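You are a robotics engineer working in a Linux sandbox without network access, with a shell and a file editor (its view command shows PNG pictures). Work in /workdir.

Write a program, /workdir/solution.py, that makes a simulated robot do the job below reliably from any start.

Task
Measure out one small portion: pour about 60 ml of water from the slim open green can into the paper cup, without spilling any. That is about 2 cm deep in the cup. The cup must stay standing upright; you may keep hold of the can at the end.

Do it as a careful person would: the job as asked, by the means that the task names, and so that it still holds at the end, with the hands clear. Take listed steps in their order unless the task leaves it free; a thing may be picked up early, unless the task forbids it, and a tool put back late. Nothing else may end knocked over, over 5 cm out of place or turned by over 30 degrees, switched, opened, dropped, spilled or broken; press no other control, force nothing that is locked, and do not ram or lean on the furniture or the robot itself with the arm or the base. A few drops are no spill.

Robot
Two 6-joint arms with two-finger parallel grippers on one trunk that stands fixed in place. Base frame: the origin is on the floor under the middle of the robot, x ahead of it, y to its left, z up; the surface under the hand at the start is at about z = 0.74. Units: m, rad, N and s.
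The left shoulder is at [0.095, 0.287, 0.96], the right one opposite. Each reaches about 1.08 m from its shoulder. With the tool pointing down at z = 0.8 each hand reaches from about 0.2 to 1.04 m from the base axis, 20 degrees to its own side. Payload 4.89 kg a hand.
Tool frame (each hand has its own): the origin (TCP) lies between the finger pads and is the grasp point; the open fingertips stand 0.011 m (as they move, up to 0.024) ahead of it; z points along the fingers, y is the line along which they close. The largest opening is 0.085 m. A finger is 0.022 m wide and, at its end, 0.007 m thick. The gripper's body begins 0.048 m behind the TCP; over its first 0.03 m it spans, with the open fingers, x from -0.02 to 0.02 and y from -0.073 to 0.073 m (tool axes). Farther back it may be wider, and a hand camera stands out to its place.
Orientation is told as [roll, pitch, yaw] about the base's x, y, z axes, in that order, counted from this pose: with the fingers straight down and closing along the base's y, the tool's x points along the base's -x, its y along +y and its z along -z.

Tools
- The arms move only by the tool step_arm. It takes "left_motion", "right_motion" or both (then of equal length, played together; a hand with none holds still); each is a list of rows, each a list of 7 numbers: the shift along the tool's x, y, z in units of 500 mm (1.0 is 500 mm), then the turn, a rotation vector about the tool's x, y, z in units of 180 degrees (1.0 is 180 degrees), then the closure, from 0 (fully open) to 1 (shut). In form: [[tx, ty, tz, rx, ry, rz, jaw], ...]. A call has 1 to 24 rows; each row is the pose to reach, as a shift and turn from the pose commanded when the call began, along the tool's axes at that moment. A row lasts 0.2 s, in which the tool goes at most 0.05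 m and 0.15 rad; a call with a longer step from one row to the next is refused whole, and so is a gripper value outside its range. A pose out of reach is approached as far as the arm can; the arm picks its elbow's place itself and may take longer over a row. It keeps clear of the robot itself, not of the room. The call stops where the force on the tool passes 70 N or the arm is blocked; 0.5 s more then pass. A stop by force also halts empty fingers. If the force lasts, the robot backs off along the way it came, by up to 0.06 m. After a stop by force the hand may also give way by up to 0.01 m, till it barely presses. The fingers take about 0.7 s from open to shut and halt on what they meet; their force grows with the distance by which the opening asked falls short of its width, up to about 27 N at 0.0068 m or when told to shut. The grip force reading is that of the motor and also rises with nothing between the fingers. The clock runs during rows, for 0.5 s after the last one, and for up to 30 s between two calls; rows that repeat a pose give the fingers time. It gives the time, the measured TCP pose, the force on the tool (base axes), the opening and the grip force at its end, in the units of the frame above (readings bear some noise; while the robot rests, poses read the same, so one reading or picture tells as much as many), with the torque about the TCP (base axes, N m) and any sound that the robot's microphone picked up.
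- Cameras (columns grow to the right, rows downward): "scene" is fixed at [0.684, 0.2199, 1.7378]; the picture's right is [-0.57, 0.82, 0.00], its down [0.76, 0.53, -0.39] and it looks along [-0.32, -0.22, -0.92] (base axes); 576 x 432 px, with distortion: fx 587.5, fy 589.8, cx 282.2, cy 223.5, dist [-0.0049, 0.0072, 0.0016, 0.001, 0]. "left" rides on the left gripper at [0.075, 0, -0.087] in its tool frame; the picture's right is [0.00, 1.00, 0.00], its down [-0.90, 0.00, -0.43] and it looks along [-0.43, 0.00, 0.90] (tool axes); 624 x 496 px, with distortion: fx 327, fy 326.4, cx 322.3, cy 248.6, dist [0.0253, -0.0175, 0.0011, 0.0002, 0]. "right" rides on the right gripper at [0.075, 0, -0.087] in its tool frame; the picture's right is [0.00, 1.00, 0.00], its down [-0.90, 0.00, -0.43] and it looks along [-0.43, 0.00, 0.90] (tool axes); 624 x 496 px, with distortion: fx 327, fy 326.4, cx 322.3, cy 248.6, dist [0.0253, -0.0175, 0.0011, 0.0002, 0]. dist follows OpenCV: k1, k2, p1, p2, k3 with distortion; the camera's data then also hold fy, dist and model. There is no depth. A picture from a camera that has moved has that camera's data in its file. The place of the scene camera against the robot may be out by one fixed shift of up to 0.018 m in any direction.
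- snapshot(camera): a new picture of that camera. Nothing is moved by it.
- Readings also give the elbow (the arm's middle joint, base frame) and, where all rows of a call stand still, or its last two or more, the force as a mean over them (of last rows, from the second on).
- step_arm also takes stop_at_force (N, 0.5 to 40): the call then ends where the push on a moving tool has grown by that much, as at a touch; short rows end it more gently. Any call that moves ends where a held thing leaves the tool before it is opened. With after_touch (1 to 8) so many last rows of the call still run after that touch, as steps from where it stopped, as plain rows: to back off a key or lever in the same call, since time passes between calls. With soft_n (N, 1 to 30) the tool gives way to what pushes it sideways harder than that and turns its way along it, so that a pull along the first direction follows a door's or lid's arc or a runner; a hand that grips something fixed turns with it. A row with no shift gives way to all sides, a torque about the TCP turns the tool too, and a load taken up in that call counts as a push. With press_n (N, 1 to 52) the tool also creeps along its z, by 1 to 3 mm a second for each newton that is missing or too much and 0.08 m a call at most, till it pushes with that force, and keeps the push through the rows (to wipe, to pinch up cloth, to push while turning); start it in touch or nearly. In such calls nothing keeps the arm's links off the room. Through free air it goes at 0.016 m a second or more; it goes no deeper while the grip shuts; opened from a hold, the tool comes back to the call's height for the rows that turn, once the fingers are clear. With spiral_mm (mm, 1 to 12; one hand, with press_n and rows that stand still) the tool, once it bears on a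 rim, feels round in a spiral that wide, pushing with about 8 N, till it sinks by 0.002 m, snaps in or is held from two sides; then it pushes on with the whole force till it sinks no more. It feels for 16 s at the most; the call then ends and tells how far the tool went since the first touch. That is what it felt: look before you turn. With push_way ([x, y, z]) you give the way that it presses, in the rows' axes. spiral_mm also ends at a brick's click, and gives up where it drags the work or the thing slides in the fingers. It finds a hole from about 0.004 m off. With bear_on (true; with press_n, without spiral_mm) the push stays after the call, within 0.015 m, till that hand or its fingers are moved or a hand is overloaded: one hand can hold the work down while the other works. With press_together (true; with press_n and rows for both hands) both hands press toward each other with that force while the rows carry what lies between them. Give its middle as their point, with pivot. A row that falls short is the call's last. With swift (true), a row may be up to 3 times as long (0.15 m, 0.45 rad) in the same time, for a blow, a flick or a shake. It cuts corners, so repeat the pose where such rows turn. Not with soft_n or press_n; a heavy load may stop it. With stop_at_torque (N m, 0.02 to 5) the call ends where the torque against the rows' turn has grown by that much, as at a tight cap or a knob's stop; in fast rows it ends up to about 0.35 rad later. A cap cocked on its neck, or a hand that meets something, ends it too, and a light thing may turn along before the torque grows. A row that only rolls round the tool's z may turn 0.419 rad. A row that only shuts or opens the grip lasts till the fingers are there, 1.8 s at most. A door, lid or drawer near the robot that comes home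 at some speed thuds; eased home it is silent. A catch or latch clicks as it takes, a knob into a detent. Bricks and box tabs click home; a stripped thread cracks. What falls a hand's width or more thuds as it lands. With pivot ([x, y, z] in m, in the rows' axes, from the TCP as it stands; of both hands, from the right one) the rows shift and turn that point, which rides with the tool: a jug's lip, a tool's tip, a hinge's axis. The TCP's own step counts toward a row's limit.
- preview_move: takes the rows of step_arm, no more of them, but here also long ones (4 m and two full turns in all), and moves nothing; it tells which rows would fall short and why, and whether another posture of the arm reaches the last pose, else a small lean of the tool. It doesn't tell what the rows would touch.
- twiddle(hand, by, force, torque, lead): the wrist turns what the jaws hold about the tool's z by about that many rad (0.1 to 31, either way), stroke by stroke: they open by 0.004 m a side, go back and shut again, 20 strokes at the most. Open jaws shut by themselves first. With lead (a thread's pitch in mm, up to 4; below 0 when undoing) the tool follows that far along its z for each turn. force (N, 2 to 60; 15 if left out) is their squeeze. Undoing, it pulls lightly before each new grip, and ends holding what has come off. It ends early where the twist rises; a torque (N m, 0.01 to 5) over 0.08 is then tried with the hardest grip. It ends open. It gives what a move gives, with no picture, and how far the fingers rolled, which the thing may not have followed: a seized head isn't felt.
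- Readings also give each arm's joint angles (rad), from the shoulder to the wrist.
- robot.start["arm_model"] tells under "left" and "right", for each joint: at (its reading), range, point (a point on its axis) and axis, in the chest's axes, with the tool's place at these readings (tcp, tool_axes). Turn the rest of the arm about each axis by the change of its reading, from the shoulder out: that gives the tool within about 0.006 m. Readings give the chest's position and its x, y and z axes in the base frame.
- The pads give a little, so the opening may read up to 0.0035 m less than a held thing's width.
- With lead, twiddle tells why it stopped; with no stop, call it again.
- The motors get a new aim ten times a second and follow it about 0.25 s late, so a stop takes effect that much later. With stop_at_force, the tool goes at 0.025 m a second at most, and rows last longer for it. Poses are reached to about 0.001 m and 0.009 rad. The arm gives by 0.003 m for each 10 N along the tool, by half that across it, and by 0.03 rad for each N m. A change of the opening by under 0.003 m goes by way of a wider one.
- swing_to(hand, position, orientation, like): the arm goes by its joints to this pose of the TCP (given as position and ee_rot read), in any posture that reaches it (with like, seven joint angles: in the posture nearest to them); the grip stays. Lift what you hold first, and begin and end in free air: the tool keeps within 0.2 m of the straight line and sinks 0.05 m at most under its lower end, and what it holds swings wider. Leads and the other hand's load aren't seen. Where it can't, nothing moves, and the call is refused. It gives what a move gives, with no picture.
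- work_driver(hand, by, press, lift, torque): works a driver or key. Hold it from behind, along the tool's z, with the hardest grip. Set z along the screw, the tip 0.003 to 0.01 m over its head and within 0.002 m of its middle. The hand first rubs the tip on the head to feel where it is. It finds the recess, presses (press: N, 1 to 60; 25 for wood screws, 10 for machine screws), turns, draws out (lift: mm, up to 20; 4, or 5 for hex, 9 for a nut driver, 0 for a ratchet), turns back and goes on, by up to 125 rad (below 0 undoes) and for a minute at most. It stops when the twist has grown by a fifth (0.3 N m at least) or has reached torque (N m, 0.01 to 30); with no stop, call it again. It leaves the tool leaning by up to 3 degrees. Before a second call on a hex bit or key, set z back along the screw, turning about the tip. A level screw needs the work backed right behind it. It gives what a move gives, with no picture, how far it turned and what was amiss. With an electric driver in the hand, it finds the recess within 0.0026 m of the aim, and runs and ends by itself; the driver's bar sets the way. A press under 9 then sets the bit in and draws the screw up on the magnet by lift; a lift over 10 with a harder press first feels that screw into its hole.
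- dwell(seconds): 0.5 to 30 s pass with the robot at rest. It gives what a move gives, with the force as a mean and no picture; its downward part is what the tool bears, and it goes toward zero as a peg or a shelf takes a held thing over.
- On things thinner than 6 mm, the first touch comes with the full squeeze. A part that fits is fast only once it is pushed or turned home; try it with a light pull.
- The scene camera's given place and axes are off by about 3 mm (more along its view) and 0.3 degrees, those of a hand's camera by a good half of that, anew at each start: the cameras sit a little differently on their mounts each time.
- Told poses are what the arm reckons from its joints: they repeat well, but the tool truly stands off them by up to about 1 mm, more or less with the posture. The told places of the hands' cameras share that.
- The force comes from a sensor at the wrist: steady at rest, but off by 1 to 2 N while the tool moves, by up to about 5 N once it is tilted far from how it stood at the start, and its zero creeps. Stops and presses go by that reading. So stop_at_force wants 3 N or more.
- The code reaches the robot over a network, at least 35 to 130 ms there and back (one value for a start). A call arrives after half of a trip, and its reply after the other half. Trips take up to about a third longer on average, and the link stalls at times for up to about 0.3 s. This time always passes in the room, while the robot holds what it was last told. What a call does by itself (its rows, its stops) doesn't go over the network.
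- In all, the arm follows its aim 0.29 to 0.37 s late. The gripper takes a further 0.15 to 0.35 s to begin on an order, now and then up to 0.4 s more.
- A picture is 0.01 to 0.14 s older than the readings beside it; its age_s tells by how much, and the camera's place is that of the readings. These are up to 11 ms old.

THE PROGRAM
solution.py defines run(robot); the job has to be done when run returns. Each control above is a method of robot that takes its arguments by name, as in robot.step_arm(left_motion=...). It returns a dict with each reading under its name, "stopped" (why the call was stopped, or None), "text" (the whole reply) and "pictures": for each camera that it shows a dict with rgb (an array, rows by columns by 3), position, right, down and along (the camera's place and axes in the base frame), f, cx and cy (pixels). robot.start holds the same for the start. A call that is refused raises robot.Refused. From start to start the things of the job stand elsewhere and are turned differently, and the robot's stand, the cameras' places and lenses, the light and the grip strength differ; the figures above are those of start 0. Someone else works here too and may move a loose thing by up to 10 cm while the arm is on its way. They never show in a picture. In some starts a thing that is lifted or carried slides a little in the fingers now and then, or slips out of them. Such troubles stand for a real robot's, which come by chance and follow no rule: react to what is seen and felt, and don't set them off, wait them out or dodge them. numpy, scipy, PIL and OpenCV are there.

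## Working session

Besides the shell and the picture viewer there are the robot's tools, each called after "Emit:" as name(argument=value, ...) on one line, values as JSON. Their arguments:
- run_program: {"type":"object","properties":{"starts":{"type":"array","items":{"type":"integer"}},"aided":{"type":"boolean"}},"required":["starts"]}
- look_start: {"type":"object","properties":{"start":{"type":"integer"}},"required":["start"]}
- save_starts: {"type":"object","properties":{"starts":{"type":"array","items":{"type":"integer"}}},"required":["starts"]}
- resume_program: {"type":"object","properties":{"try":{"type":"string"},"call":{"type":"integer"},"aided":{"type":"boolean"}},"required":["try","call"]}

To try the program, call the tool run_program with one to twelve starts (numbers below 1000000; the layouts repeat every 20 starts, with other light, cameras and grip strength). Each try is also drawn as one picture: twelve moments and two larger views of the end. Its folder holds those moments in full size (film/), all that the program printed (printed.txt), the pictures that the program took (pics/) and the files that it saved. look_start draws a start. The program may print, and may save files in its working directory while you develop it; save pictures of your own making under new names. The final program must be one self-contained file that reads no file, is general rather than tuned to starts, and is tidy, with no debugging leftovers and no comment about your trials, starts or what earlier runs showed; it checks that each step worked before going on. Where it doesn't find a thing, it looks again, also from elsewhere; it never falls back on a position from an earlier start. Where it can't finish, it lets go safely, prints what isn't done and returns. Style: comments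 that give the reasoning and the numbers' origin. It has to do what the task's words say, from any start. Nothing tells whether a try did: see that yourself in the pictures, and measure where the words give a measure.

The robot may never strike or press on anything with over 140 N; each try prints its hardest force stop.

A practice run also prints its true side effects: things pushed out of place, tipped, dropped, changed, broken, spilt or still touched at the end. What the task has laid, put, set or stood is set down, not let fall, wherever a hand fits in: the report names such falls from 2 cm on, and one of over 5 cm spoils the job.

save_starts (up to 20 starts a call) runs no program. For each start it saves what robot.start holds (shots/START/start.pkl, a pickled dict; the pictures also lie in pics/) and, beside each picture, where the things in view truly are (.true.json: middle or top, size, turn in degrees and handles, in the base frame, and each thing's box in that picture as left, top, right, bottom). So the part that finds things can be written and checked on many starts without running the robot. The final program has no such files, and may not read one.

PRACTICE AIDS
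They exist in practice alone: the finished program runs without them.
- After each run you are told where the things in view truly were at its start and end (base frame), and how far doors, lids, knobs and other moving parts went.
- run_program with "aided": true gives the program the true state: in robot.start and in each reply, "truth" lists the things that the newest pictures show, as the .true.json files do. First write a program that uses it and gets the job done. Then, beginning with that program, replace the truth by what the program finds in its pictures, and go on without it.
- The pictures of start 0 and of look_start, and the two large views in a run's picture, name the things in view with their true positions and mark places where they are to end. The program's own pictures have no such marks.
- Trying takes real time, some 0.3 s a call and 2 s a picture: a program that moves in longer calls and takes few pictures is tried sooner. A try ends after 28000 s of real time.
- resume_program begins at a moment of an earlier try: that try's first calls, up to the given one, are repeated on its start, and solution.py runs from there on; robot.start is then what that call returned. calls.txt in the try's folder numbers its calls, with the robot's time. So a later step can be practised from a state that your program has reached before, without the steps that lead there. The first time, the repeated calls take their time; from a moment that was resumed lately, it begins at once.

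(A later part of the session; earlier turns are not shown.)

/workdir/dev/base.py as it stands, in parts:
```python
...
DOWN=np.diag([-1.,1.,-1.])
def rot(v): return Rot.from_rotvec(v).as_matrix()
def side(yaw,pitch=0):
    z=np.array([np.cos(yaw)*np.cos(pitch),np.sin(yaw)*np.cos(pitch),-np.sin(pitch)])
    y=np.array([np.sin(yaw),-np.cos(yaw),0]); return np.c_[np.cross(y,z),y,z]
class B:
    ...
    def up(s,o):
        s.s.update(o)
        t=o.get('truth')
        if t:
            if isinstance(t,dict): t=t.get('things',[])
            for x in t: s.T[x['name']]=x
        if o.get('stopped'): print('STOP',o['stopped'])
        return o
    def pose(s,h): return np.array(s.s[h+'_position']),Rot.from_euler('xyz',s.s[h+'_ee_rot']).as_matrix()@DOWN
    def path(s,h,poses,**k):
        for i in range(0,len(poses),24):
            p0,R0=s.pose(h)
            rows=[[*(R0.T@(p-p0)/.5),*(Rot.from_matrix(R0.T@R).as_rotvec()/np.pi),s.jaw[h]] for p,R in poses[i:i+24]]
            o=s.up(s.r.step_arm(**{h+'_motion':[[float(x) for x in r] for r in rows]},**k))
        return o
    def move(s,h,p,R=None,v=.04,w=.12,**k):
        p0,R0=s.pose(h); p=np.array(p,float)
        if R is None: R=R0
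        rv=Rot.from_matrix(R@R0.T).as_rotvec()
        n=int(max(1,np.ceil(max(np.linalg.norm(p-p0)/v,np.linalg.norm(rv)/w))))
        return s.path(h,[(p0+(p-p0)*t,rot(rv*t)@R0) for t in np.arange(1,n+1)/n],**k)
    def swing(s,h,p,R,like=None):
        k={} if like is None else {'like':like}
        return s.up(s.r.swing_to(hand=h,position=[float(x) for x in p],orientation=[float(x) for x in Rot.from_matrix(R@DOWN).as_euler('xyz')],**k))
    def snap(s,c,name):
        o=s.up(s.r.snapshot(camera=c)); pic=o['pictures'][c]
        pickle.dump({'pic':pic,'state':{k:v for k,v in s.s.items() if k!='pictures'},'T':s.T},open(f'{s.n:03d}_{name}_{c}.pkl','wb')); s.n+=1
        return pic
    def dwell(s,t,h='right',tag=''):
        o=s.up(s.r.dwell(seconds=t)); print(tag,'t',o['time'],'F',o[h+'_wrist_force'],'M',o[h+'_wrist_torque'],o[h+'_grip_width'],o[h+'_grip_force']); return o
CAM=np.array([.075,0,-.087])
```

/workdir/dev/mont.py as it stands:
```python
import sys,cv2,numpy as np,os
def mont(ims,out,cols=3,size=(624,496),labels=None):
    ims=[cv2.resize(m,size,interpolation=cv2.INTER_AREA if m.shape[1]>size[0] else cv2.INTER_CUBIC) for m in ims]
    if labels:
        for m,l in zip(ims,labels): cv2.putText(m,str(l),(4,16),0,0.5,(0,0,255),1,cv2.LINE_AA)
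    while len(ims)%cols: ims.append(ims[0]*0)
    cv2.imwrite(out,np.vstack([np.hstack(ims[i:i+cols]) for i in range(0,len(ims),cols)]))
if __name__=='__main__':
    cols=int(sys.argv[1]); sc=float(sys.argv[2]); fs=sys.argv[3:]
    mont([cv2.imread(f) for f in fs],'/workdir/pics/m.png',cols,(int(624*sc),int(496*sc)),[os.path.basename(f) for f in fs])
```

View /workdir/pics/m.png

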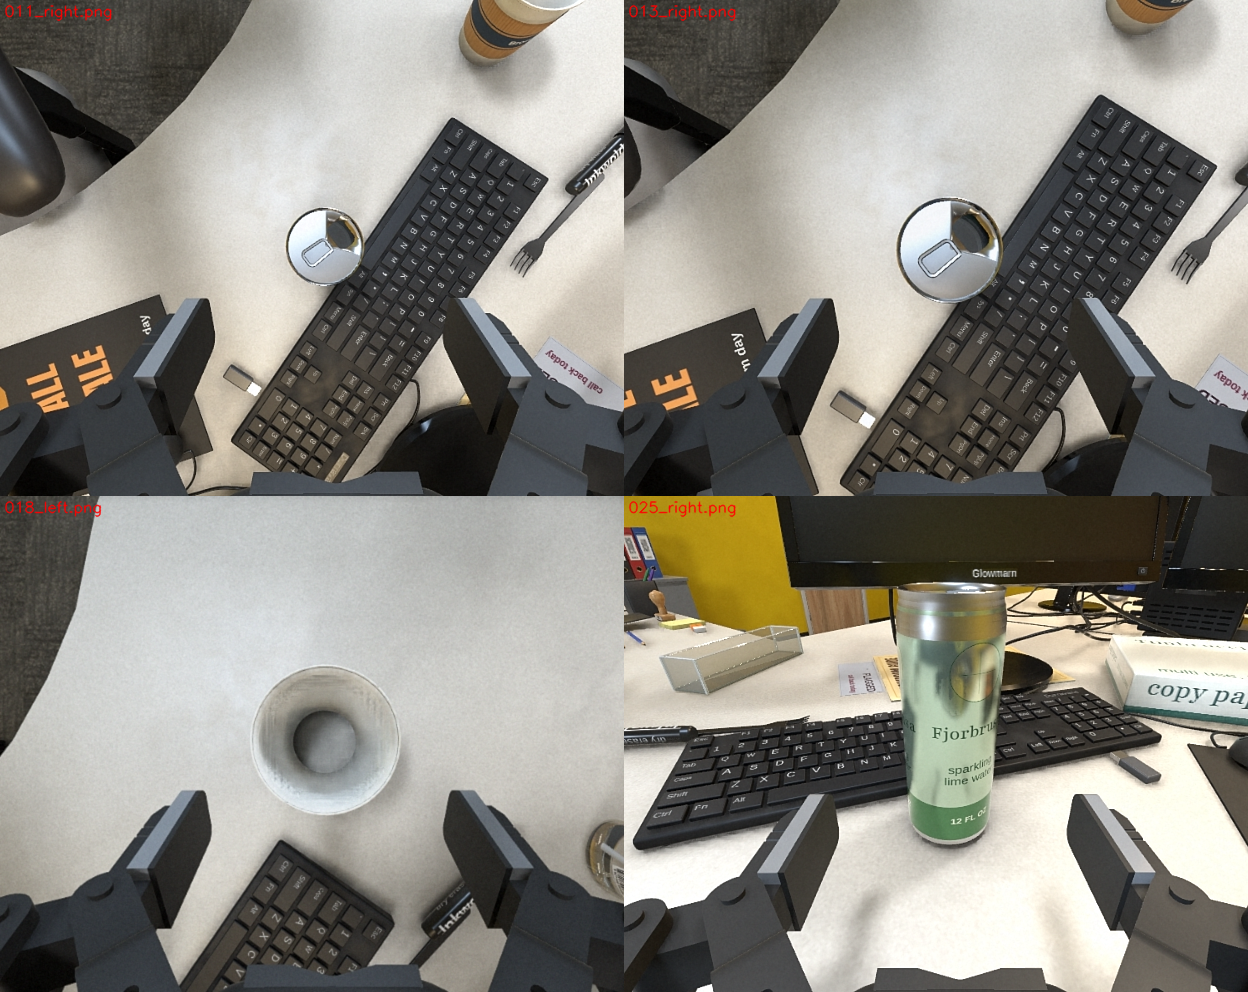

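```bash
cd /workdir; sed -i "s/'F',o\[h+'_wrist_force'\]/'Fm',o[h+'_mean force'],'F',o[h+'_wrist_force']/" dev/base.py
cat dev/base.py > solution.py; cat >> solution.py <<'E'
def run(robot):
    b=B(robot)
    can=np.array(b.T['open slim can']['centre']); cup=np.array(b.T['paper cup']['centre'])
    yaw=np.radians(37)
    R=side(yaw,np.radians(5))
    f=np.array([np.cos(yaw),np.sin(yaw),0]); u=np.array([-f[1],f[0],0]); Z=np.array([0,0,1.])
    g=np.array([can[0],can[1],.82])
    b.swing('right',g-R[:,2]*.1+[0,0,.2],R,[.25,.4,0,1.9,.8,-1.18,0])
    b.move('right',g-R[:,2]*.1,R)
    b.move('right',g,R,v=.02)
    for t in (3,3): b.dwell(t,tag='at')
    b.jaw['right']=1.
    b.move('right',g,R)
    b.move('right',g+[0,0,.14],R,v=.015)
    for t in (1,1,1,3,3,3,3,10,10,10,30,30): b.dwell(t,tag='held')
    lipT=R.T@(Z*.075+u*.027)
    rim=np.array([cup[0],cup[1],.852])
    def pp(deg):
        th=np.radians(deg); Rt=rot(-f*th)@R
        t2=max(th,np.radians(45))
        lip=rim-u*.015+Z*(.03/np.tan(t2)+.012/np.sin(t2))-u*.05*max(0,1-deg/45)
        return lip-Rt@lipT,Rt
    b.move('right',pp(0)[0]*[1,1,0]+Z*.96,R,v=.02)
    b.move('right',*pp(0),v=.015)
    b.path('right',[pp(d) for d in np.arange(3,55,3)])
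    Rv=rot([0,np.radians(25.4),0])@DOWN
    b.move('left',np.array([cup[0],cup[1],1.25])+u*.03-Rv@CAM,Rv)
    b.move('left',np.array([cup[0],cup[1],1.11])+u*.03-Rv@CAM,Rv)
    for t in (5,5): b.dwell(t,tag='54')
    b.snap('left','54');b.snap('right','54')
    last=54
    for d in [58,62,64,66,68,70,71,72,73,74,75,76,77,78,79,80]:
        b.path('right',[pp(x) for x in np.linspace(last,d,4)[1:]]); last=d
        b.snap('right',str(d))
        for t in (3,3): b.dwell(t,tag=str(d))
        b.snap('left',str(d)); print(b.T['open slim can'])
    b.path('right',[pp(x) for x in np.linspace(last,54,10)[1:]])
    for t in (5,5): b.dwell(t,tag='54')
    b.snap('left','end')
    b.snap('scene','end')
E
```

```text
(no output)
```

Emit:
run_program(starts=[0], aided=true)

```text
start 0: the program ran to its end; ended at 307 s after 113 calls; force stops 0; side effects: none; picture: runs/003_start0/film.png
truly, at the start (base frame, m): open slim can middle [0.664, -0.029, 0.817], turned -143.0 degrees; paper cup middle [0.428, 0.154, 0.796], turned 125.0 degrees; back sanitizer bottle pump middle [0.529, 0.42, 0.942], slid to -0.0 (shut 0.0, open 0.013); front sanitizer bottle pump middle [0.5, 0.512, 0.95], slid to -0.0 (shut 0.0, open 0.013); back sanitizer bottle middle [0.532, 0.422, 0.831], turned -160.0 degrees; front sanitizer bottle middle [0.497, 0.509, 0.835], turned 172.0 degrees; acrylic pen tray middle [0.748, 0.444, 0.764], turned -157.0 degrees; marker cap middle [0.53, 0.319, 0.75], turned 46.0 degrees; marker middle [0.563, 0.285, 0.749], turned 46.0 degrees; plastic fork middle [0.636, 0.238, 0.744], turned 139.0 degrees; escape key middle [0.594, 0.198, 0.759], slid to 0.0 (shut 0.0, open 0.003)
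truly, at the end (base frame, m): open slim can middle [0.485, 0.079, 0.865], turned -143.0 degrees; paper cup middle [0.428, 0.154, 0.796], turned 125.0 degrees; control key middle [0.541, 0.116, 0.754], slid to 0.0 (shut 0.0, open 0.003); function key middle [0.561, 0.102, 0.754], slid to 0.0 (shut 0.0, open 0.003); shift key middle [0.56, 0.126, 0.755], slid to 0.0 (shut 0.0, open 0.003); alt key middle [0.58, 0.089, 0.754], slid to 0.0 (shut 0.0, open 0.003); caps key middle [0.566, 0.144, 0.756], slid to 0.0 (shut 0.0, open 0.003); letter z key middle [0.585, 0.109, 0.755], slid to 0.0 (shut 0.0, open 0.003); letter a key middle [0.588, 0.13, 0.756], slid to 0.0 (shut 0.0, open 0.003); letter x key middle [0.601, 0.098, 0.755], slid to 0.0 (shut 0.0, open 0.003); tab key middle [0.575, 0.162, 0.757], slid to 0.0 (shut 0.0, open 0.003); letter s key middle [0.604, 0.119, 0.756], slid to 0.0 (shut 0.0, open 0.003); letter q key middle [0.595, 0.148, 0.757], slid to 0.0 (shut 0.0, open 0.003); letter c key middle [0.617, 0.087, 0.755], slid to 0.0 (shut 0.0, open 0.003); tick key middle [0.582, 0.18, 0.758], slid to 0.0 (shut 0.0, open 0.003); letter w key middle [0.61, 0.137, 0.757], slid to 0.0 (shut 0.0, open 0.003)
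truly, parts that move: back sanitizer bottle pump slides from 0 (shut) to 13 (open) mm: -0 at the start, -0 to -0 on the way, -0 at the end; front sanitizer bottle pump slides from 0 (shut) to 13 (open) mm: -0 at the start, -0 to -0 on the way, -0 at the end; escape key slides from 0 (shut) to 3 (open) mm: 0 at the start, 0 to 0 on the way, 0 at the end; space key slides from 0 (shut) to 3 (open) mm: 0 at the start, 0 to 0 on the way, 0 at the end; second alt key slides from 0 (shut) to 3 (open) mm: 0 at the start, 0 to 0 on the way, 0 at the end; system key slides from 0 (shut) to 3 (open) mm: 0 at the start, 0 to 0 on the way, 0 at the end; letter m key slides from 0 (shut) to 3 (open) mm: 0 at the start, 0 to 0 on the way, 0 at the end; letter n key slides from 0 (shut) to 3 (open) mm: 0 at the start, 0 to 0 on the way, 0 at the end
 0.155], 'yaw': -143.0, 'tilt': 73, 'foot_top_z': [0.828, 0.926]}
74 t 238.1 Fm [0.84, 1.06, -3.25] F [0.7, 1.0, -3.3] M [0.24, -0.22, -0.1] 0.0521 23.6
74 t 241.6 Fm [0.69, 1.12, -3.41] F [0.7, 1.2, -3.7] M [0.27, -0.26, -0.14] 0.0521 24.5
{'name': 'open slim can', 'centre': [0.487, 0.076, 0.878], 'size': [0.057, 0.055, 0.155], 'yaw': -143.0, 'tilt': 74, 'foot_top_z': [0.83, 0.926]}
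75 t 246.7 Fm [0.58, 1.51, -3.16] F [0.7, 1.6, -3.3] M [0.24, -0.21, -0.18] 0.0521 24.6
75 t 250.2 Fm [0.46, 1.44, -3.23] F [0.1, 1.4, -3.0] M [0.22, -0.17, -0.21] 0.0521 24.4
{'name': 'open slim can', 'centre': [0.485, 0.076, 0.878], 'size': [0.057, 0.055, 0.155], 'yaw': -143.0, 'tilt': 75, 'foot_top_z': [0.831, 0.925]}
76 t 255.3 Fm [0.47, 1.09, -3.36] F [0.6, 1.0, -3.1] M [0.23, -0.18, -0.13] 0.0521 24.4
76 t 258.9 Fm [0.59, 0.99, -3.29] F [0.5, 1.0, -3.4] M [0.25, -0.22, -0.12] 0.0521 24.2
{'name': 'open slim can', 'centre': [0.487, 0.077, 0.88], 'size': [0.057, 0.055, 0.155], 'yaw': -143.0, 'tilt': 76, 'foot_top_z': [0.834, 0.925]}
77 t 263.9 Fm [0.29, 1.74, -3.42] F [0.4, 1.8, -3.4] M [0.24, -0.24, -0.23] 0.0521 25.0
77 t 267.4 Fm [0.18, 1.83, -3.34] F [0.3, 1.7, -3.3] M [0.24, -0.21, -0.22] 0.0521 24.3
{'name': 'open slim can', 'centre': [0.486, 0.076, 0.879], 'size': [0.057, 0.055, 0.155], 'yaw': -143.0, 'tilt': 77, 'foot_top_z': [0.835, 0.924]}
78 t 272.6 Fm [-0.12, 1.3, -3.61] F [0.0, 1.4, -3.5] M [0.25, -0.25, -0.23] 0.0521 24.7
78 t 276.2 Fm [0.13, 1.23, -3.59] F [0.3, 1.4, -3.5] M [0.25, -0.24, -0.19] 0.0521 24.5
{'name': 'open slim can', 'centre': [0.487, 0.077, 0.881], 'size': [0.057, 0.055, 0.155], 'yaw': -143.0, 'tilt': 78, 'foot_top_z': [0.838, 0.924]}
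79 t 281.2 Fm [0.21, 1.33, -3.57] F [-0.1, 1.5, -3.6] M [0.25, -0.26, -0.23] 0.0521 24.5
79 t 284.8 Fm [-0.09, 1.25, -3.48] F [0.0, 1.3, -3.6] M [0.27, -0.25, -0.2] 0.0521 24.5
{'name': 'open slim can', 'centre': [0.485, 0.077, 0.882], 'size': [0.057, 0.055, 0.155], 'yaw': -143.0, 'tilt': 79, 'foot_top_z': [0.839, 0.924]}
80 t 290.0 Fm [0.58, 0.69, -3.41] F [0.5, 0.6, -3.3] M [0.26, -0.22, -0.08] 0.0521 24.7
80 t 293.6 Fm [0.73, 0.58, -3.34] F [1.0, 0.8, -3.6] M [0.27, -0.27, -0.07] 0.0521 24.4
{'name': 'open slim can', 'centre': [0.485, 0.077, 0.883], 'size': [0.057, 0.055, 0.155], 'yaw': -143.0, 'tilt': 80, 'foot_top_z': [0.842, 0.923]}
54 t 301.7 Fm [0.35, 0.88, -3.28] F [0.4, 0.8, -3.0] M [0.24, -0.21, -0.09] 0.0521 24.3
54 t 307.3 Fm [0.34, 1.08, -3.2] F [0.1, 1.3, -3.5] M [0.27, -0.25, -0.17] 0.0521 24.3
```

```bash
cd /workdir/runs/003_start0; grep Fm printed.txt | cut -d'F' -f1,2 | paste - - ; cat > /workdir/dev/mp.py <<'E'
import sys,pickle,cv2,os
sys.path.insert(0,'/workdir/dev')
from mont import mont
cols=int(sys.argv[1]); sc=float(sys.argv[2]); x0,y0,x1,y1=map(int,sys.argv[3].split(',')); fs=sys.argv[4:]
mont([pickle.load(open(f,'rb'))['pic']['rgb'][y0:y1,x0:x1,::-1].copy() for f in fs],'/workdir/pics/m.png',cols,(int((x1-x0)*sc),int((y1-y0)*sc)),[os.path.basename(f)[:-4] for f in fs])
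E
python3 /workdir/dev/mp.py 6 1.5 220,180,390,340 *left.pkl; cp /workdir/pics/m.png /workdir/pics/m1.png;  python3 /workdir/dev/mp.py 3 .8 0,0,624,496 *_54_right.pkl *_74_right.pkl *_80_right.pkl
```

```text
at t 10.9 Fm [0.31, 0.87, -2.23] 	at t 14.5 Fm [0.16, 0.95, -2.09] 
held t 20.4 Fm [0.75, 1.2, -3.86] 	held t 21.9 Fm [0.83, 1.24, -3.76] 
held t 23.5 Fm [0.76, 1.27, -3.69] 	held t 27.1 Fm [0.64, 1.36, -3.45] 
held t 30.6 Fm [0.66, 1.27, -3.39] 	held t 34.2 Fm [0.7, 1.38, -3.53] 
held t 37.8 Fm [0.61, 1.33, -3.66] 	held t 48.4 Fm [0.44, 1.42, -3.63] 
held t 58.9 Fm [0.28, 1.45, -3.35] 	held t 69.5 Fm [-0.01, 1.58, -3.23] 
held t 100.1 Fm [0.27, 1.14, -3.05] 	held t 130.6 Fm [0.36, 1.26, -3.12] 
54 t 149.9 Fm [0.31, 0.84, -3.1] 	54 t 155.5 Fm [0.34, 0.9, -2.8] 
58 t 160.6 Fm [0.22, 1.12, -3.77] 	58 t 164.1 Fm [0.1, 1.14, -3.59] 
62 t 169.1 Fm [0.41, 1.47, -3.15] 	62 t 172.7 Fm [0.4, 1.47, -3.16] 
64 t 177.7 Fm [-0.06, 0.97, -3.79] 	64 t 181.3 Fm [-0.02, 0.88, -3.72] 
66 t 186.4 Fm [0.43, 0.92, -2.96] 	66 t 189.9 Fm [0.59, 0.85, -3.26] 
68 t 194.9 Fm [0.36, 1.15, -3.68] 	68 t 198.5 Fm [0.24, 1.07, -3.53] 
70 t 203.6 Fm [-0.08, 1.88, -3.96] 	70 t 207.2 Fm [-0.25, 1.8, -3.8] 
71 t 212.2 Fm [0.04, 1.33, -3.73] 	71 t 215.8 Fm [0.03, 1.32, -3.44] 
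72 t 220.8 Fm [0.49, 1.17, -3.09] 	72 t 224.4 Fm [0.34, 1.18, -2.96] 
73 t 229.5 Fm [0.51, 0.85, -3.46] 	73 t 233.0 Fm [0.38, 1.04, -3.54] 
74 t 238.1 Fm [0.84, 1.06, -3.25] 	74 t 241.6 Fm [0.69, 1.12, -3.41] 
75 t 246.7 Fm [0.58, 1.51, -3.16] 	75 t 250.2 Fm [0.46, 1.44, -3.23] 
76 t 255.3 Fm [0.47, 1.09, -3.36] 	76 t 258.9 Fm [0.59, 0.99, -3.29] 
77 t 263.9 Fm [0.29, 1.74, -3.42] 	77 t 267.4 Fm [0.18, 1.83, -3.34] 
78 t 272.6 Fm [-0.12, 1.3, -3.61] 	78 t 276.2 Fm [0.13, 1.23, -3.59] 
79 t 281.2 Fm [0.21, 1.33, -3.57] 	79 t 284.8 Fm [-0.09, 1.25, -3.48] 
80 t 290.0 Fm [0.58, 0.69, -3.41] 	80 t 293.6 Fm [0.73, 0.58, -3.34] 
54 t 301.7 Fm [0.35, 0.88, -3.28] 	54 t 307.3 Fm [0.34, 1.08, -3.2] 
```

View /workdir/pics/m1.png

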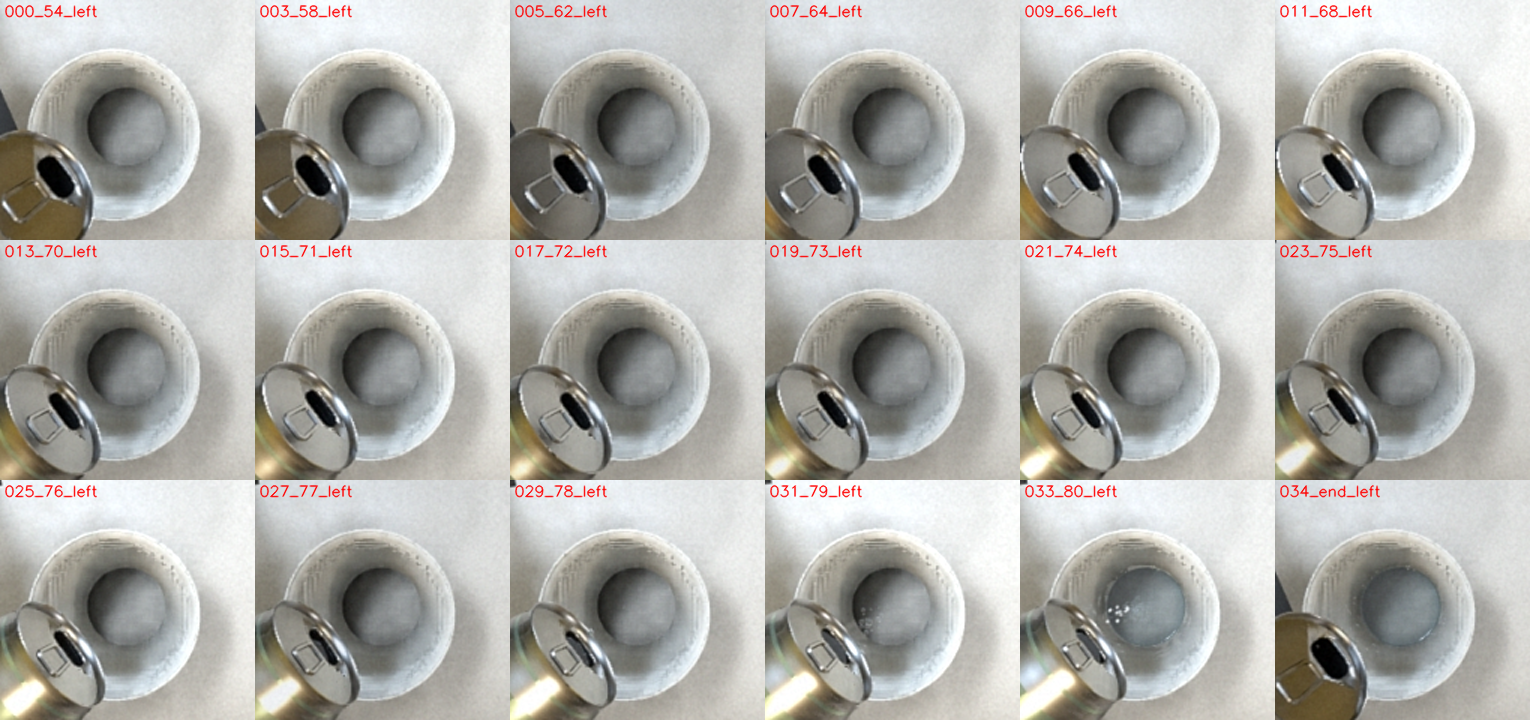

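View /workdir/pics/m.png

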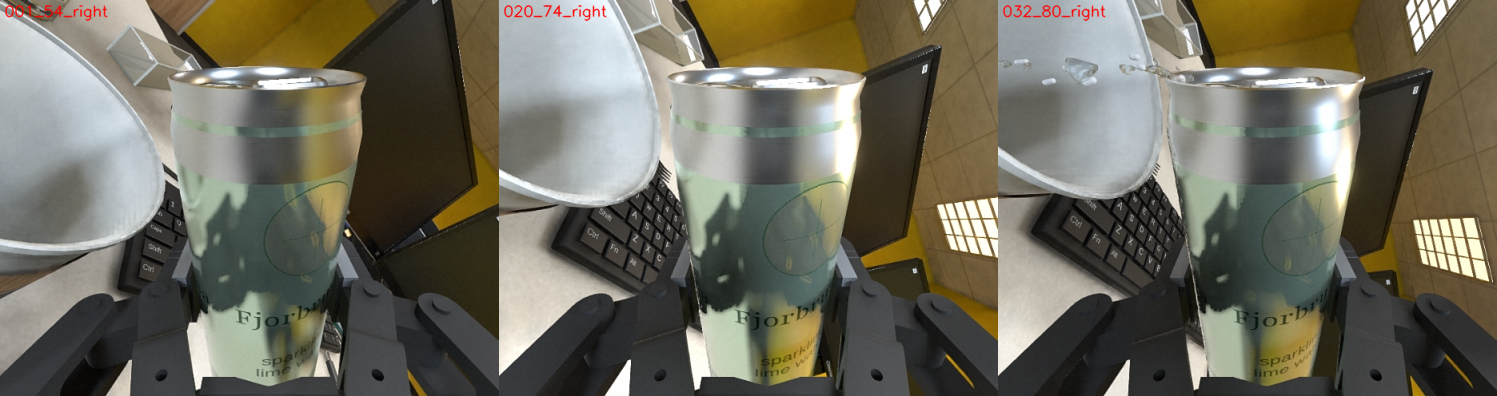

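```bash
cd /workdir; cat dev/base.py > solution.py; cat >> solution.py <<'E'
def run(robot):
    b=B(robot); log=[]
    def weigh(tag,n=8):
        for i in range(n):
            o=b.up(robot.dwell(seconds=.5)); log.append((tag,o['time'],o['right_wrist_force'],o['right_wrist_torque'],o['right_mean force'],b.pose('right'),o['right_joint angles']))
        pickle.dump(log,open('log.dat','wb'))
    can=np.array(b.T['open slim can']['centre']); cup=np.array(b.T['paper cup']['centre'])
    yaw=np.radians(37)
    R=side(yaw,np.radians(5))
    f=np.array([np.cos(yaw),np.sin(yaw),0]); u=np.array([-f[1],f[0],0]); Z=np.array([0,0,1.])
    g=np.array([can[0],can[1],.82])
    b.move('left',[.4,.4,1.15],DOWN)
    b.swing('right',g-R[:,2]*.1+[0,0,.2],R,[.25,.4,0,1.9,.8,-1.18,0])
    b.move('right',g-R[:,2]*.1,R)
    b.snap('right','pre'); can=np.array(b.T['open slim can']['centre']); g=np.array([can[0],can[1],.82])
    b.move('right',g-R[:,2]*.1,R)
    b.move('right',g,R,v=.02)
    weigh('at',16)
    b.jaw['right']=1.
    b.move('right',g,R)
    b.snap('right','grip')
    b.move('right',g+[0,0,.14],R,v=.015)
    weigh('held',16)
    b.snap('right','held')
    b.snap('scene','held'); cup=np.array(b.T['paper cup']['centre'])
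    lipT=R.T@(Z*.075+u*.027)
    rim=np.array([cup[0],cup[1],.852])
    def pp(deg):
        th=np.radians(deg); Rt=rot(-f*th)@R
        t2=np.clip(th,np.radians(45),np.radians(85))
        lip=rim-u*.012+Z*(.03/np.tan(t2)+.014/np.sin(t2))-u*.05*max(0,1-deg/45)
        return lip-Rt@lipT,Rt
    b.move('right',pp(0)[0]*[1,1,0]+Z*.96,R,v=.02)
    b.move('right',*pp(0),v=.015)
    b.path('right',[pp(d) for d in np.arange(3,55,3)])
    Rz=rot([0,0,np.radians(-45)])
    Rv=Rz@rot([0,np.radians(-22),0])@DOWN
    cam=np.array([cup[0],cup[1],1.03])+Rz@[-.11,0,0]
    b.move('left',cam+Z*.1-Rv@CAM,Rv)
    b.move('left',cam-Rv@CAM,Rv)
    weigh(54)
    b.snap('left','54');b.snap('right','54')
    last=54
    for d in [60,65,70,74,76,77,78,79,80,81,82,83,84,85,86,87,88,90,93,96]:
        b.path('right',[pp(x) for x in np.linspace(last,d,4)[1:]]); last=d
        weigh(d,12)
        if d>=76: b.snap('left',str(d))
    for d in [85,80,76,70,60,54]:
        b.path('right',[pp(x) for x in np.linspace(last,d,6)[1:]]); last=d
        weigh(-d,12)
    b.snap('left','end');b.snap('right','end')
E
```

```text
(no output)
```

Emit:
run_program(starts=[0,1,7,13], aided=true)

```text
start 0: the program ran to its end; ended at 444 s after 414 calls; force stops 0; side effects: paper cup tipped; spilled 109 ml or g; spilled 109 ml, and the words allow no drop; paper cup was pushed out of place; something was spilt; picture: runs/004_start0/film.png
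truly, at the start (base frame, m): open slim can middle [0.664, -0.029, 0.817], turned -143.0 degrees; paper cup middle [0.428, 0.154, 0.796], turned 125.0 degrees; back sanitizer bottle pump middle [0.529, 0.42, 0.942], slid to -0.0 (shut 0.0, open 0.013); front sanitizer bottle pump middle [0.5, 0.512, 0.95], slid to -0.0 (shut 0.0, open 0.013); back sanitizer bottle middle [0.532, 0.422, 0.831], turned -160.0 degrees; front sanitizer bottle middle [0.497, 0.509, 0.835], turned 172.0 degrees; acrylic pen tray middle [0.748, 0.444, 0.764], turned -157.0 degrees; marker cap middle [0.53, 0.319, 0.75], turned 46.0 degrees; marker middle [0.563, 0.285, 0.749], turned 46.0 degrees; plastic fork middle [0.636, 0.238, 0.744], turned 139.0 degrees; escape key middle [0.594, 0.198, 0.759], slid to 0.0 (shut 0.0, open 0.003)
truly, at the end (base frame, m): open slim can middle [0.483, 0.083, 0.868], turned -143.0 degrees; paper cup middle [0.488, 0.191, 0.777], turned 51.0 degrees; control key middle [0.541, 0.116, 0.754], slid to 0.0 (shut 0.0, open 0.003); function key middle [0.561, 0.102, 0.754], slid to 0.0 (shut 0.0, open 0.003); shift key middle [0.56, 0.126, 0.755], slid to 0.0 (shut 0.0, open 0.003); alt key middle [0.58, 0.089, 0.754], slid to 0.0 (shut 0.0, open 0.003); caps key middle [0.566, 0.144, 0.756], slid to 0.0 (shut 0.0, open 0.003); letter z key middle [0.585, 0.109, 0.755], slid to 0.0 (shut 0.0, open 0.003); letter a key middle [0.588, 0.13, 0.756], slid to 0.0 (shut 0.0, open 0.003); tab key middle [0.575, 0.162, 0.757], slid to 0.0 (shut 0.0, open 0.003); letter x key middle [0.601, 0.098, 0.755], slid to 0.0 (shut 0.0, open 0.003); letter s key middle [0.604, 0.119, 0.756], slid to 0.0 (shut 0.0, open 0.003); letter q key middle [0.595, 0.148, 0.757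], slid to 0.0 (shut 0.0, open 0.003); letter c key middle [0.617, 0.087, 0.755], slid to 0.0 (shut 0.0, open 0.003); tick key middle [0.582, 0.18, 0.758], slid to 0.0 (shut 0.0, open 0.003); letter w key middle [0.61, 0.137, 0.757], slid to 0.0 (shut 0.0, open 0.003)
truly, parts that move: back sanitizer bottle pump slides from 0 (shut) to 13 (open) mm: -0 at the start, -0 to -0 on the way, -0 at the end; front sanitizer bottle pump slides from 0 (shut) to 13 (open) mm: -0 at the start, -0 to -0 on the way, -0 at the end; escape key slides from 0 (shut) to 3 (open) mm: 0 at the start, 0 to 0 on the way, 0 at the end; space key slides from 0 (shut) to 3 (open) mm: 0 at the start, 0 to 0 on the way, 0 at the end; second alt key slides from 0 (shut) to 3 (open) mm: 0 at the start, 0 to 0 on the way, 0 at the end; system key slides from 0 (shut) to 3 (open) mm: 0 at the start, 0 to 0 on the way, 0 at the end; letter m key slides from 0 (shut) to 3 (open) mm: 0 at the start, 0 to 0 on the way, 0 at the end; letter n key slides from 0 (shut) to 3 (open) mm: 0 at the start, 0 to 0 on the way, 0 at the end

start 1: the program ran to its end; ended at 439 s after 414 calls; force stops 0; side effects: can tipped; can broken; spilled 83 ml or g; spilled 83 ml, and the words allow no drop; something was spilt; picture: runs/004_start1/film.png
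truly, at the start (base frame, m): open slim can middle [0.664, -0.08, 0.817], turned -143.0 degrees; paper cup middle [0.437, 0.236, 0.796], turned -170.0 degrees; back sanitizer bottle pump middle [0.529, 0.37, 0.942], slid to -0.0 (shut 0.0, open 0.013); front sanitizer bottle pump middle [0.5, 0.461, 0.95], slid to -0.0 (shut 0.0, open 0.013); back sanitizer bottle middle [0.533, 0.371, 0.831], turned -160.0 degrees; front sanitizer bottle middle [0.497, 0.459, 0.835], turned 172.0 degrees; space key middle [0.639, -0.001, 0.754], slid to 0.0 (shut 0.0, open 0.003); second alt key middle [0.698, -0.041, 0.754], slid to 0.0 (shut 0.0, open 0.003); system key middle [0.718, -0.055, 0.754], slid to 0.0 (shut 0.0, open 0.003); alt key middle [0.58, 0.039, 0.754], slid to 0.0 (shut 0.0, open 0.003); letter n key middle [0.664, 0.005, 0.755], slid to 0.0 (shut 0.0, open 0.003); letter b key middle [0.648, 0.016, 0.755], slid to 0.0 (shut 0.0, open 0.003); letter m key middle [0.679, -0.006, 0.755], slid to 0.0 (shut 0.0, open 0.003); letter v key middle [0.632, 0.026, 0.755], slid to 0.0 (shut 0.0, open 0.003); comma key middle [0.695, -0.016, 0.755], slid to 0.0 (shut 0.0, open 0.003); letter c key middle [0.617, 0.037, 0.755], slid to 0.0 (shut 0.0, open 0.003)
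truly, at the end (base frame, m): open slim can middle [0.588, 0.201, 0.764], turned -73.0 degrees; paper cup middle [0.437, 0.236, 0.796], turned -170.0 degrees; tick key middle [0.582, 0.13, 0.758], slid to 0.0 (shut 0.0, open 0.003); tab key middle [0.575, 0.111, 0.757], slid to 0.0 (shut 0.0, open 0.003); escape key middle [0.594, 0.148, 0.759], slid to 0.0 (shut 0.0, open 0.003); caps key middle [0.566, 0.094, 0.756], slid to 0.0 (shut 0.0, open 0.003); control key middle [0.541, 0.066, 0.754], slid to 0.0 (shut 0.0, open 0.003); shift key middle [0.56, 0.076, 0.755], slid to 0.0 (shut 0.0, open 0.003); one key middle [0.598, 0.119, 0.758], slid to 0.0 (shut 0.0, open 0.003); letter q key middle [0.595, 0.098, 0.757], slid to 0.0 (shut 0.0, open 0.003); marker cap middle [0.52, 0.282, 0.751], turned 68.0 degrees; marker middle [0.563, 0.262, 0.75], turned 68.0 degrees; letter a key middle [0.588, 0.08, 0.756], slid to 0.0 (shut 0.0, open 0.003); two key middle [0.613, 0.108, 0.758], slid to 0.0 (shut 0.0, open 0.003); function key middle [0.561, 0.052, 0.754], slid to 0.0 (shut 0.0, open 0.003); function one key middle [0.626, 0.126, 0.759], slid to 0.0 (shut 0.0, open 0.003)
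truly, parts that move: back sanitizer bottle pump slides from 0 (shut) to 13 (open) mm: -0 at the start, -0 to -0 on the way, -0 at the end; front sanitizer bottle pump slides from 0 (shut) to 13 (open) mm: -0 at the start, -0 to -0 on the way, -0 at the end; space key slides from 0 (shut) to 3 (open) mm: 0 at the start, 0 to 0 on the way, 0 at the end; second alt key slides from 0 (shut) to 3 (open) mm: 0 at the start, 0 to 0 on the way, 0 at the end; system key slides from 0 (shut) to 3 (open) mm: 0 at the start, 0 to 0 on the way, 0 at the end; alt key slides from 0 (shut) to 3 (open) mm: 0 at the start, 0 to 0 on the way, 0 at the end; letter n key slides from 0 (shut) to 3 (open) mm: 0 at the start, 0 to 0 on the way, 0 at the end; letter b key slides from 0 (shut) to 3 (open) mm: 0 at the start, 0 to 0 on the way, 0 at the end
STOP stopped in row 9 (right hand): the held thing left the tool; the commanded pose is now the measured one

start 7: the program ran to its end; ended at 466 s after 414 calls; force stops 0; side effects: can broken; picture: runs/004_start7/film.png
truly, at the start (base frame, m): open slim can middle [0.664, -0.03, 0.817], turned -143.0 degrees; paper cup middle [0.432, 0.165, 0.796], turned -101.0 degrees; back sanitizer bottle pump middle [0.529, 0.42, 0.942], slid to -0.0 (shut 0.0, open 0.013); front sanitizer bottle pump middle [0.5, 0.511, 0.95], slid to -0.0 (shut 0.0, open 0.013); back sanitizer bottle middle [0.533, 0.421, 0.831], turned -160.0 degrees; marker cap middle [0.53, 0.319, 0.75], turned 46.0 degrees; marker middle [0.564, 0.285, 0.749], turned 46.0 degrees; escape key middle [0.594, 0.198, 0.759], slid to 0.0 (shut 0.0, open 0.003); tick key middle [0.582, 0.18, 0.758], slid to 0.0 (shut 0.0, open 0.003); tab key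 middle [0.575, 0.161, 0.757], slid to 0.0 (shut 0.0, open 0.003); front sanitizer bottle middle [0.497, 0.509, 0.835], turned 172.0 degrees; one key middle [0.598, 0.169, 0.758], slid to 0.0 (shut 0.0, open 0.003); caps key middle [0.566, 0.144, 0.756], slid to 0.0 (shut 0.0, open 0.003); space key middle [0.639, 0.049, 0.754], slid to 0.0 (shut 0.0, open 0.003); second alt key middle [0.698, 0.009, 0.754], slid to 0.0 (shut 0.0, open 0.003); function one key middle [0.626, 0.176, 0.759], slid to 0.0 (shut 0.0, open 0.003)
truly, at the end (base frame, m): open slim can middle [0.487, 0.093, 0.866], turned -143.0 degrees; paper cup middle [0.432, 0.166, 0.796], turned -101.0 degrees; control key middle [0.541, 0.116, 0.754], slid to 0.0 (shut 0.0, open 0.003); function key middle [0.561, 0.102, 0.754], slid to 0.0 (shut 0.0, open 0.003); shift key middle [0.56, 0.126, 0.755], slid to 0.0 (shut 0.0, open 0.003); caps key middle [0.566, 0.144, 0.756], slid to 0.0 (shut 0.0, open 0.003); alt key middle [0.58, 0.089, 0.754], slid to 0.0 (shut 0.0, open 0.003); letter z key middle [0.585, 0.109, 0.755], slid to 0.0 (shut 0.0, open 0.003); letter a key middle [0.588, 0.13, 0.756], slid to 0.0 (shut 0.0, open 0.003); tab key middle [0.575, 0.161, 0.757], slid to 0.0 (shut 0.0, open 0.003); letter x key middle [0.601, 0.098, 0.755], slid to 0.0 (shut 0.0, open 0.003); letter q key middle [0.595, 0.148, 0.757], slid to 0.0 (shut 0.0, open 0.003); letter s key middle [0.604, 0.119, 0.756], slid to 0.0 (shut 0.0, open 0.003); tick key middle [0.582, 0.18, 0.758], slid to 0.0 (shut 0.0, open 0.003); letter w key middle [0.61, 0.137, 0.757], slid to 0.0 (shut 0.0, open 0.003); letter c key middle [0.617, 0.087, 0.755], slid to 0.0 (shut 0.0, open 0.003)
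truly, parts that move: back sanitizer bottle pump slides from 0 (shut) to 13 (open) mm: -0 at the start, -0 to -0 on the way, -0 at the end; front sanitizer bottle pump slides from 0 (shut) to 13 (open) mm: -0 at the start, -0 to -0 on the way, -0 at the end; escape key slides from 0 (shut) to 3 (open) mm: 0 at the start, 0 to 0 on the way, 0 at the end; tick key slides from 0 (shut) to 3 (open) mm: 0 at the start, 0 to 0 on the way, 0 at the end; tab key slides from 0 (shut) to 3 (open) mm: 0 at the start, 0 to 0 on the way, 0 at the end; one key slides from 0 (shut) to 3 (open) mm: 0 at the start, 0 to 0 on the way, 0 at the end; caps key slides from 0 (shut) to 3 (open) mm: 0 at the start, 0 to 0 on the way, 0 at the end; space key slides from 0 (shut) to 3 (open) mm: 0 at the start, 0 to 0 on the way, 0 at the end

start 13: the program ran to its end; ended at 452 s after 414 calls; force stops 0; side effects: paper cup tipped; can broken; spilled 105 ml or g; spilled 105 ml, and the words allow no drop; paper cup was pushed out of place; something was spilt; picture: runs/004_start13/film.png
truly, at the start (base frame, m): open slim can middle [0.664, -0.08, 0.817], turned -143.0 degrees; paper cup middle [0.442, 0.116, 0.796], turned 175.0 degrees; back sanitizer bottle pump middle [0.529, 0.37, 0.942], slid to -0.0 (shut 0.0, open 0.013); front sanitizer bottle pump middle [0.5, 0.461, 0.95], slid to -0.0 (shut 0.0, open 0.013); back sanitizer bottle middle [0.533, 0.371, 0.831], turned -160.0 degrees; front sanitizer bottle middle [0.497, 0.459, 0.835], turned 172.0 degrees; left mouse button middle [0.881, -0.265, 0.773], slid to 0.0 (shut 0.0, open 0.001); mouse pad middle [0.845, -0.344, 0.741], turned -71.0 degrees; mouse wheel middle [0.893, -0.264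, 0.768], turned to -0.0 degrees (shut 0.0, open 360.0); marker cap middle [0.53, 0.269, 0.75], turned 46.0 degrees; right mouse button middle [0.904, -0.267, 0.773], slid to 0.0 (shut 0.0, open 0.001); memory stick middle [0.817, -0.172, 0.744], turned -123.0 degrees; computer mouse middle [0.89, -0.293, 0.76], turned -5.0 degrees; chair left armrest middle [0.495, -0.454, 0.752], slid to 0.065 (shut 0.0, open 0.07); marker middle [0.564, 0.235, 0.749], turned 46.0 degrees; down key middle [0.795, -0.107, 0.754], slid to 0.0 (shut 0.0, open 0.003)
truly, at the end (base frame, m): open slim can middle [0.498, 0.045, 0.867], turned -143.0 degrees; paper cup middle [0.401, 0.154, 0.777], turned 53.0 degrees; control key middle [0.541, 0.066, 0.754], slid to 0.0 (shut 0.0, open 0.003); function key middle [0.561, 0.052, 0.754], slid to 0.0 (shut 0.0, open 0.003); shift key middle [0.56, 0.076, 0.755], slid to 0.0 (shut 0.0, open 0.003); caps key middle [0.566, 0.094, 0.756], slid to 0.0 (shut 0.0, open 0.003); alt key middle [0.58, 0.039, 0.754], slid to 0.0 (shut 0.0, open 0.003); letter z key middle [0.585, 0.059, 0.755], slid to 0.0 (shut 0.0, open 0.003); letter a key middle [0.588, 0.08, 0.756], slid to 0.0 (shut 0.0, open 0.003); tab key middle [0.575, 0.111, 0.757], slid to 0.0 (shut 0.0, open 0.003); letter x key middle [0.601, 0.048, 0.755], slid to 0.0 (shut 0.0, open 0.003); letter s key middle [0.604, 0.069, 0.756], slid to 0.0 (shut 0.0, open 0.003); letter q key middle [0.595, 0.098, 0.757], slid to 0.0 (shut 0.0, open 0.003); tick key middle [0.582, 0.13, 0.758], slid to 0.0 (shut 0.0, open 0.003); letter w key middle [0.61, 0.087, 0.757], slid to 0.0 (shut 0.0, open 0.003); letter c key middle [0.617, 0.037, 0.755], slid to 0.0 (shut 0.0, open 0.003)
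truly, parts that move: back sanitizer bottle pump slides from 0 (shut) to 13 (open) mm: -0 at the start, -0 to -0 on the way, -0 at the end; front sanitizer bottle pump slides from 0 (shut) to 13 (open) mm: -0 at the start, -0 to -0 on the way, -0 at the end; left mouse button slides from 0 (shut) to 1 (open) mm: 0 at the start, 0 to 0 on the way, 0 at the end; mouse wheel turns from 0 (shut) to 360 (open) degrees: -0 at the start, -0 to -0 on the way, -0 at the end; right mouse button slides from 0 (shut) to 1 (open) mm: 0 at the start, 0 to 0 on the way, 0 at the end; chair left armrest slides from 0 (shut) to 70 (open) mm: 65 at the start, 65 to 65 on the way, 65 at the end; down key slides from 0 (shut) to 3 (open) mm: 0 at the start, 0 to 0 on the way, 0 at the end; right key slides from 0 (shut) to 3 (open) mm: 0 at the start, 0 to 0 on the way, 0 at the end
```

```bash
cd /workdir; cat > dev/an1.py <<'E'
import pickle,glob,numpy as np,sys
np.set_printoptions(precision=3,suppress=True,linewidth=160)
for s in (0,1,7,13):
    print('start',s)
    for f in sorted(glob.glob(f'runs/004_start{s}/*.pkl')):
        if not any(k in f for k in ['grip','held_r','54_r','_80_','_88_','_90_','_93','_96','end_r']): continue
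        d=pickle.load(open(f,'rb')); st=d['state'];c=d['T']['open slim can'];p=d['T']['paper cup']
        print(f.split('/')[-1][4:-4],st['time'],st['right_grip_width'],st['right_grip_force'],np.array(c['centre'])-st['right_position'],c['tilt'],c['yaw'],p['centre'],p['tilt'])
E
python3 dev/an1.py; grep -v dwell runs/004_start1/calls.txt | head -18 | paste - - -; cd runs/004_start7;  python3 /workdir/dev/mp.py 6 1.6 240,0,400,200 *left.pkl
```

```text
start 0
grip_right 29.0 0.0521 24.1 [ 0.001  0.    -0.003] 0 -142.0 [0.428, 0.154, 0.796] 0
held_right 48.9 0.0521 24.4 [-0.     0.001 -0.003] 1 -143.0 [0.428, 0.154, 0.796] 0
54_right 70.9 0.0496 23.9 [ 0.002 -0.001 -0.001] 57 -143.0 [0.425, 0.149, 0.778] 81
80_left 198.9 0.0496 24.0 [ 0.001 -0.001  0.   ] 80 -144.0 [0.468, 0.159, 0.777] 83
88_left 312.9 0.0496 23.0 [ 0.002 -0.001  0.   ] 88 -143.0 [0.488, 0.191, 0.777] 83
90_left 327.3 0.0496 23.3 [ 0.002 -0.001  0.   ] 90 -143.0 [0.488, 0.191, 0.777] 83
93_left 341.6 0.0496 23.0 [ 0.002 -0.002  0.   ] 93 -144.0 [0.488, 0.191, 0.777] 83
96_left 355.8 0.0496 23.0 [ 0.002 -0.001  0.001] 96 -143.0 [0.488, 0.191, 0.777] 83
end_right 443.5 0.0496 23.2 [ 0.002 -0.    -0.001] 54 -143.0 [0.488, 0.191, 0.777] 83
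start 1
grip_right 28.7 0.0451 32.4 [ 0.001  0.001 -0.002] 0 -143.0 [0.437, 0.236, 0.796] 0
held_right 48.3 0.0403 35.2 [ 0.017  0.014 -0.054] 10 -128.0 [0.437, 0.236, 0.796] 0
54_right 71.0 0.0 29.4 [ 0.097  0.036 -0.105] 89 -73.0 [0.437, 0.236, 0.796] 0
80_left 197.4 0.0 29.5 [ 0.097  0.037 -0.121] 89 -73.0 [0.437, 0.236, 0.796] 0
88_left 310.1 0.0 29.5 [ 0.097  0.035 -0.129] 89 -73.0 [0.437, 0.236, 0.796] 0
90_left 324.2 0.0 29.0 [ 0.099  0.034 -0.132] 89 -73.0 [0.437, 0.236, 0.796] 0
93_left 338.2 0.0 29.6 [ 0.099  0.033 -0.135] 89 -73.0 [0.437, 0.236, 0.796] 0
96_left 352.3 0.0 29.1 [ 0.101  0.032 -0.139] 89 -73.0 [0.437, 0.236, 0.796] 0
end_right 438.6 0.0 28.4 [ 0.098  0.036 -0.105] 89 -73.0 [0.437, 0.236, 0.796] 0
start 7
grip_right 30.9 0.0456 30.3 [-0.     0.002 -0.004] 0 -142.0 [0.432, 0.165, 0.796] 0
held_right 51.8 0.0456 28.9 [ 0.001  0.001 -0.003] 1 -142.0 [0.432, 0.165, 0.796] 0
54_right 74.7 0.0456 29.9 [ 0.002 -0.002 -0.002] 54 -143.0 [0.432, 0.166, 0.796] 0
80_left 209.2 0.0456 29.1 [ 0.002 -0.002 -0.001] 80 -143.0 [0.432, 0.166, 0.796] 0
88_left 329.4 0.0456 27.8 [ 0.002 -0.002  0.   ] 88 -143.0 [0.432, 0.166, 0.796] 0
90_left 344.4 0.0456 27.8 [ 0.002 -0.002  0.   ] 90 -143.0 [0.432, 0.166, 0.796] 0
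93_left 359.5 0.0456 28.9 [ 0.002 -0.002  0.   ] 93 -143.0 [0.432, 0.166, 0.796] 0
96_left 374.5 0.0456 28.2 [ 0.002 -0.002  0.   ] 96 -143.0 [0.432, 0.166, 0.796] 0
end_right 466.0 0.0456 28.9 [ 0.002 -0.001 -0.002] 54 -143.0 [0.432, 0.166, 0.796] 0
start 13
grip_right 29.2 0.0473 32.7 [ 0.001  0.001 -0.002] 0 -143.0 [0.442, 0.116, 0.796] 0
held_right 49.5 0.0473 30.8 [ 0.001  0.001 -0.003] 0 -143.0 [0.442, 0.116, 0.796] 0
54_right 72.0 0.0437 32.8 [ 0.003 -0.    -0.001] 56 -143.0 [0.436, 0.106, 0.78] 78
80_left 202.6 0.0437 32.4 [ 0.004 -0.001  0.   ] 80 -143.0 [0.407, 0.164, 0.777] 83
88_left 319.1 0.0437 31.8 [ 0.003 -0.001  0.   ] 88 -143.0 [0.401, 0.154, 0.777] 83
90_left 333.7 0.0437 31.7 [ 0.003 -0.001  0.001] 90 -143.0 [0.401, 0.154, 0.777] 83
93_left 348.2 0.0437 32.1 [ 0.003 -0.002  0.   ] 93 -143.0 [0.401, 0.154, 0.777] 83
96_left 362.8 0.0437 31.7 [ 0.003 -0.001  0.001] 96 -143.0 [0.401, 0.154, 0.777] 83
end_right 452.0 0.0437 31.6 [ 0.003 -0.001 -0.002] 54 -143.0 [0.401, 0.154, 0.777] 83
1 1.5 s step_arm	2 5.2 s swing_to	3 7.2 s step_arm
4 7.2 s snapshot	5 8.1 s step_arm	6 10.0 s step_arm
23 28.7 s step_arm	24 28.8 s snapshot	25 31.5 s step_arm
42 48.4 s snapshot	43 48.4 s snapshot	44 52.2 s step_arm
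45 54.6 s step_arm	46 59.0 s step_arm	47 61.3 s step_arm
48 62.6 s step_arm	57 71.1 s snapshot	58 71.1 s snapshot
```

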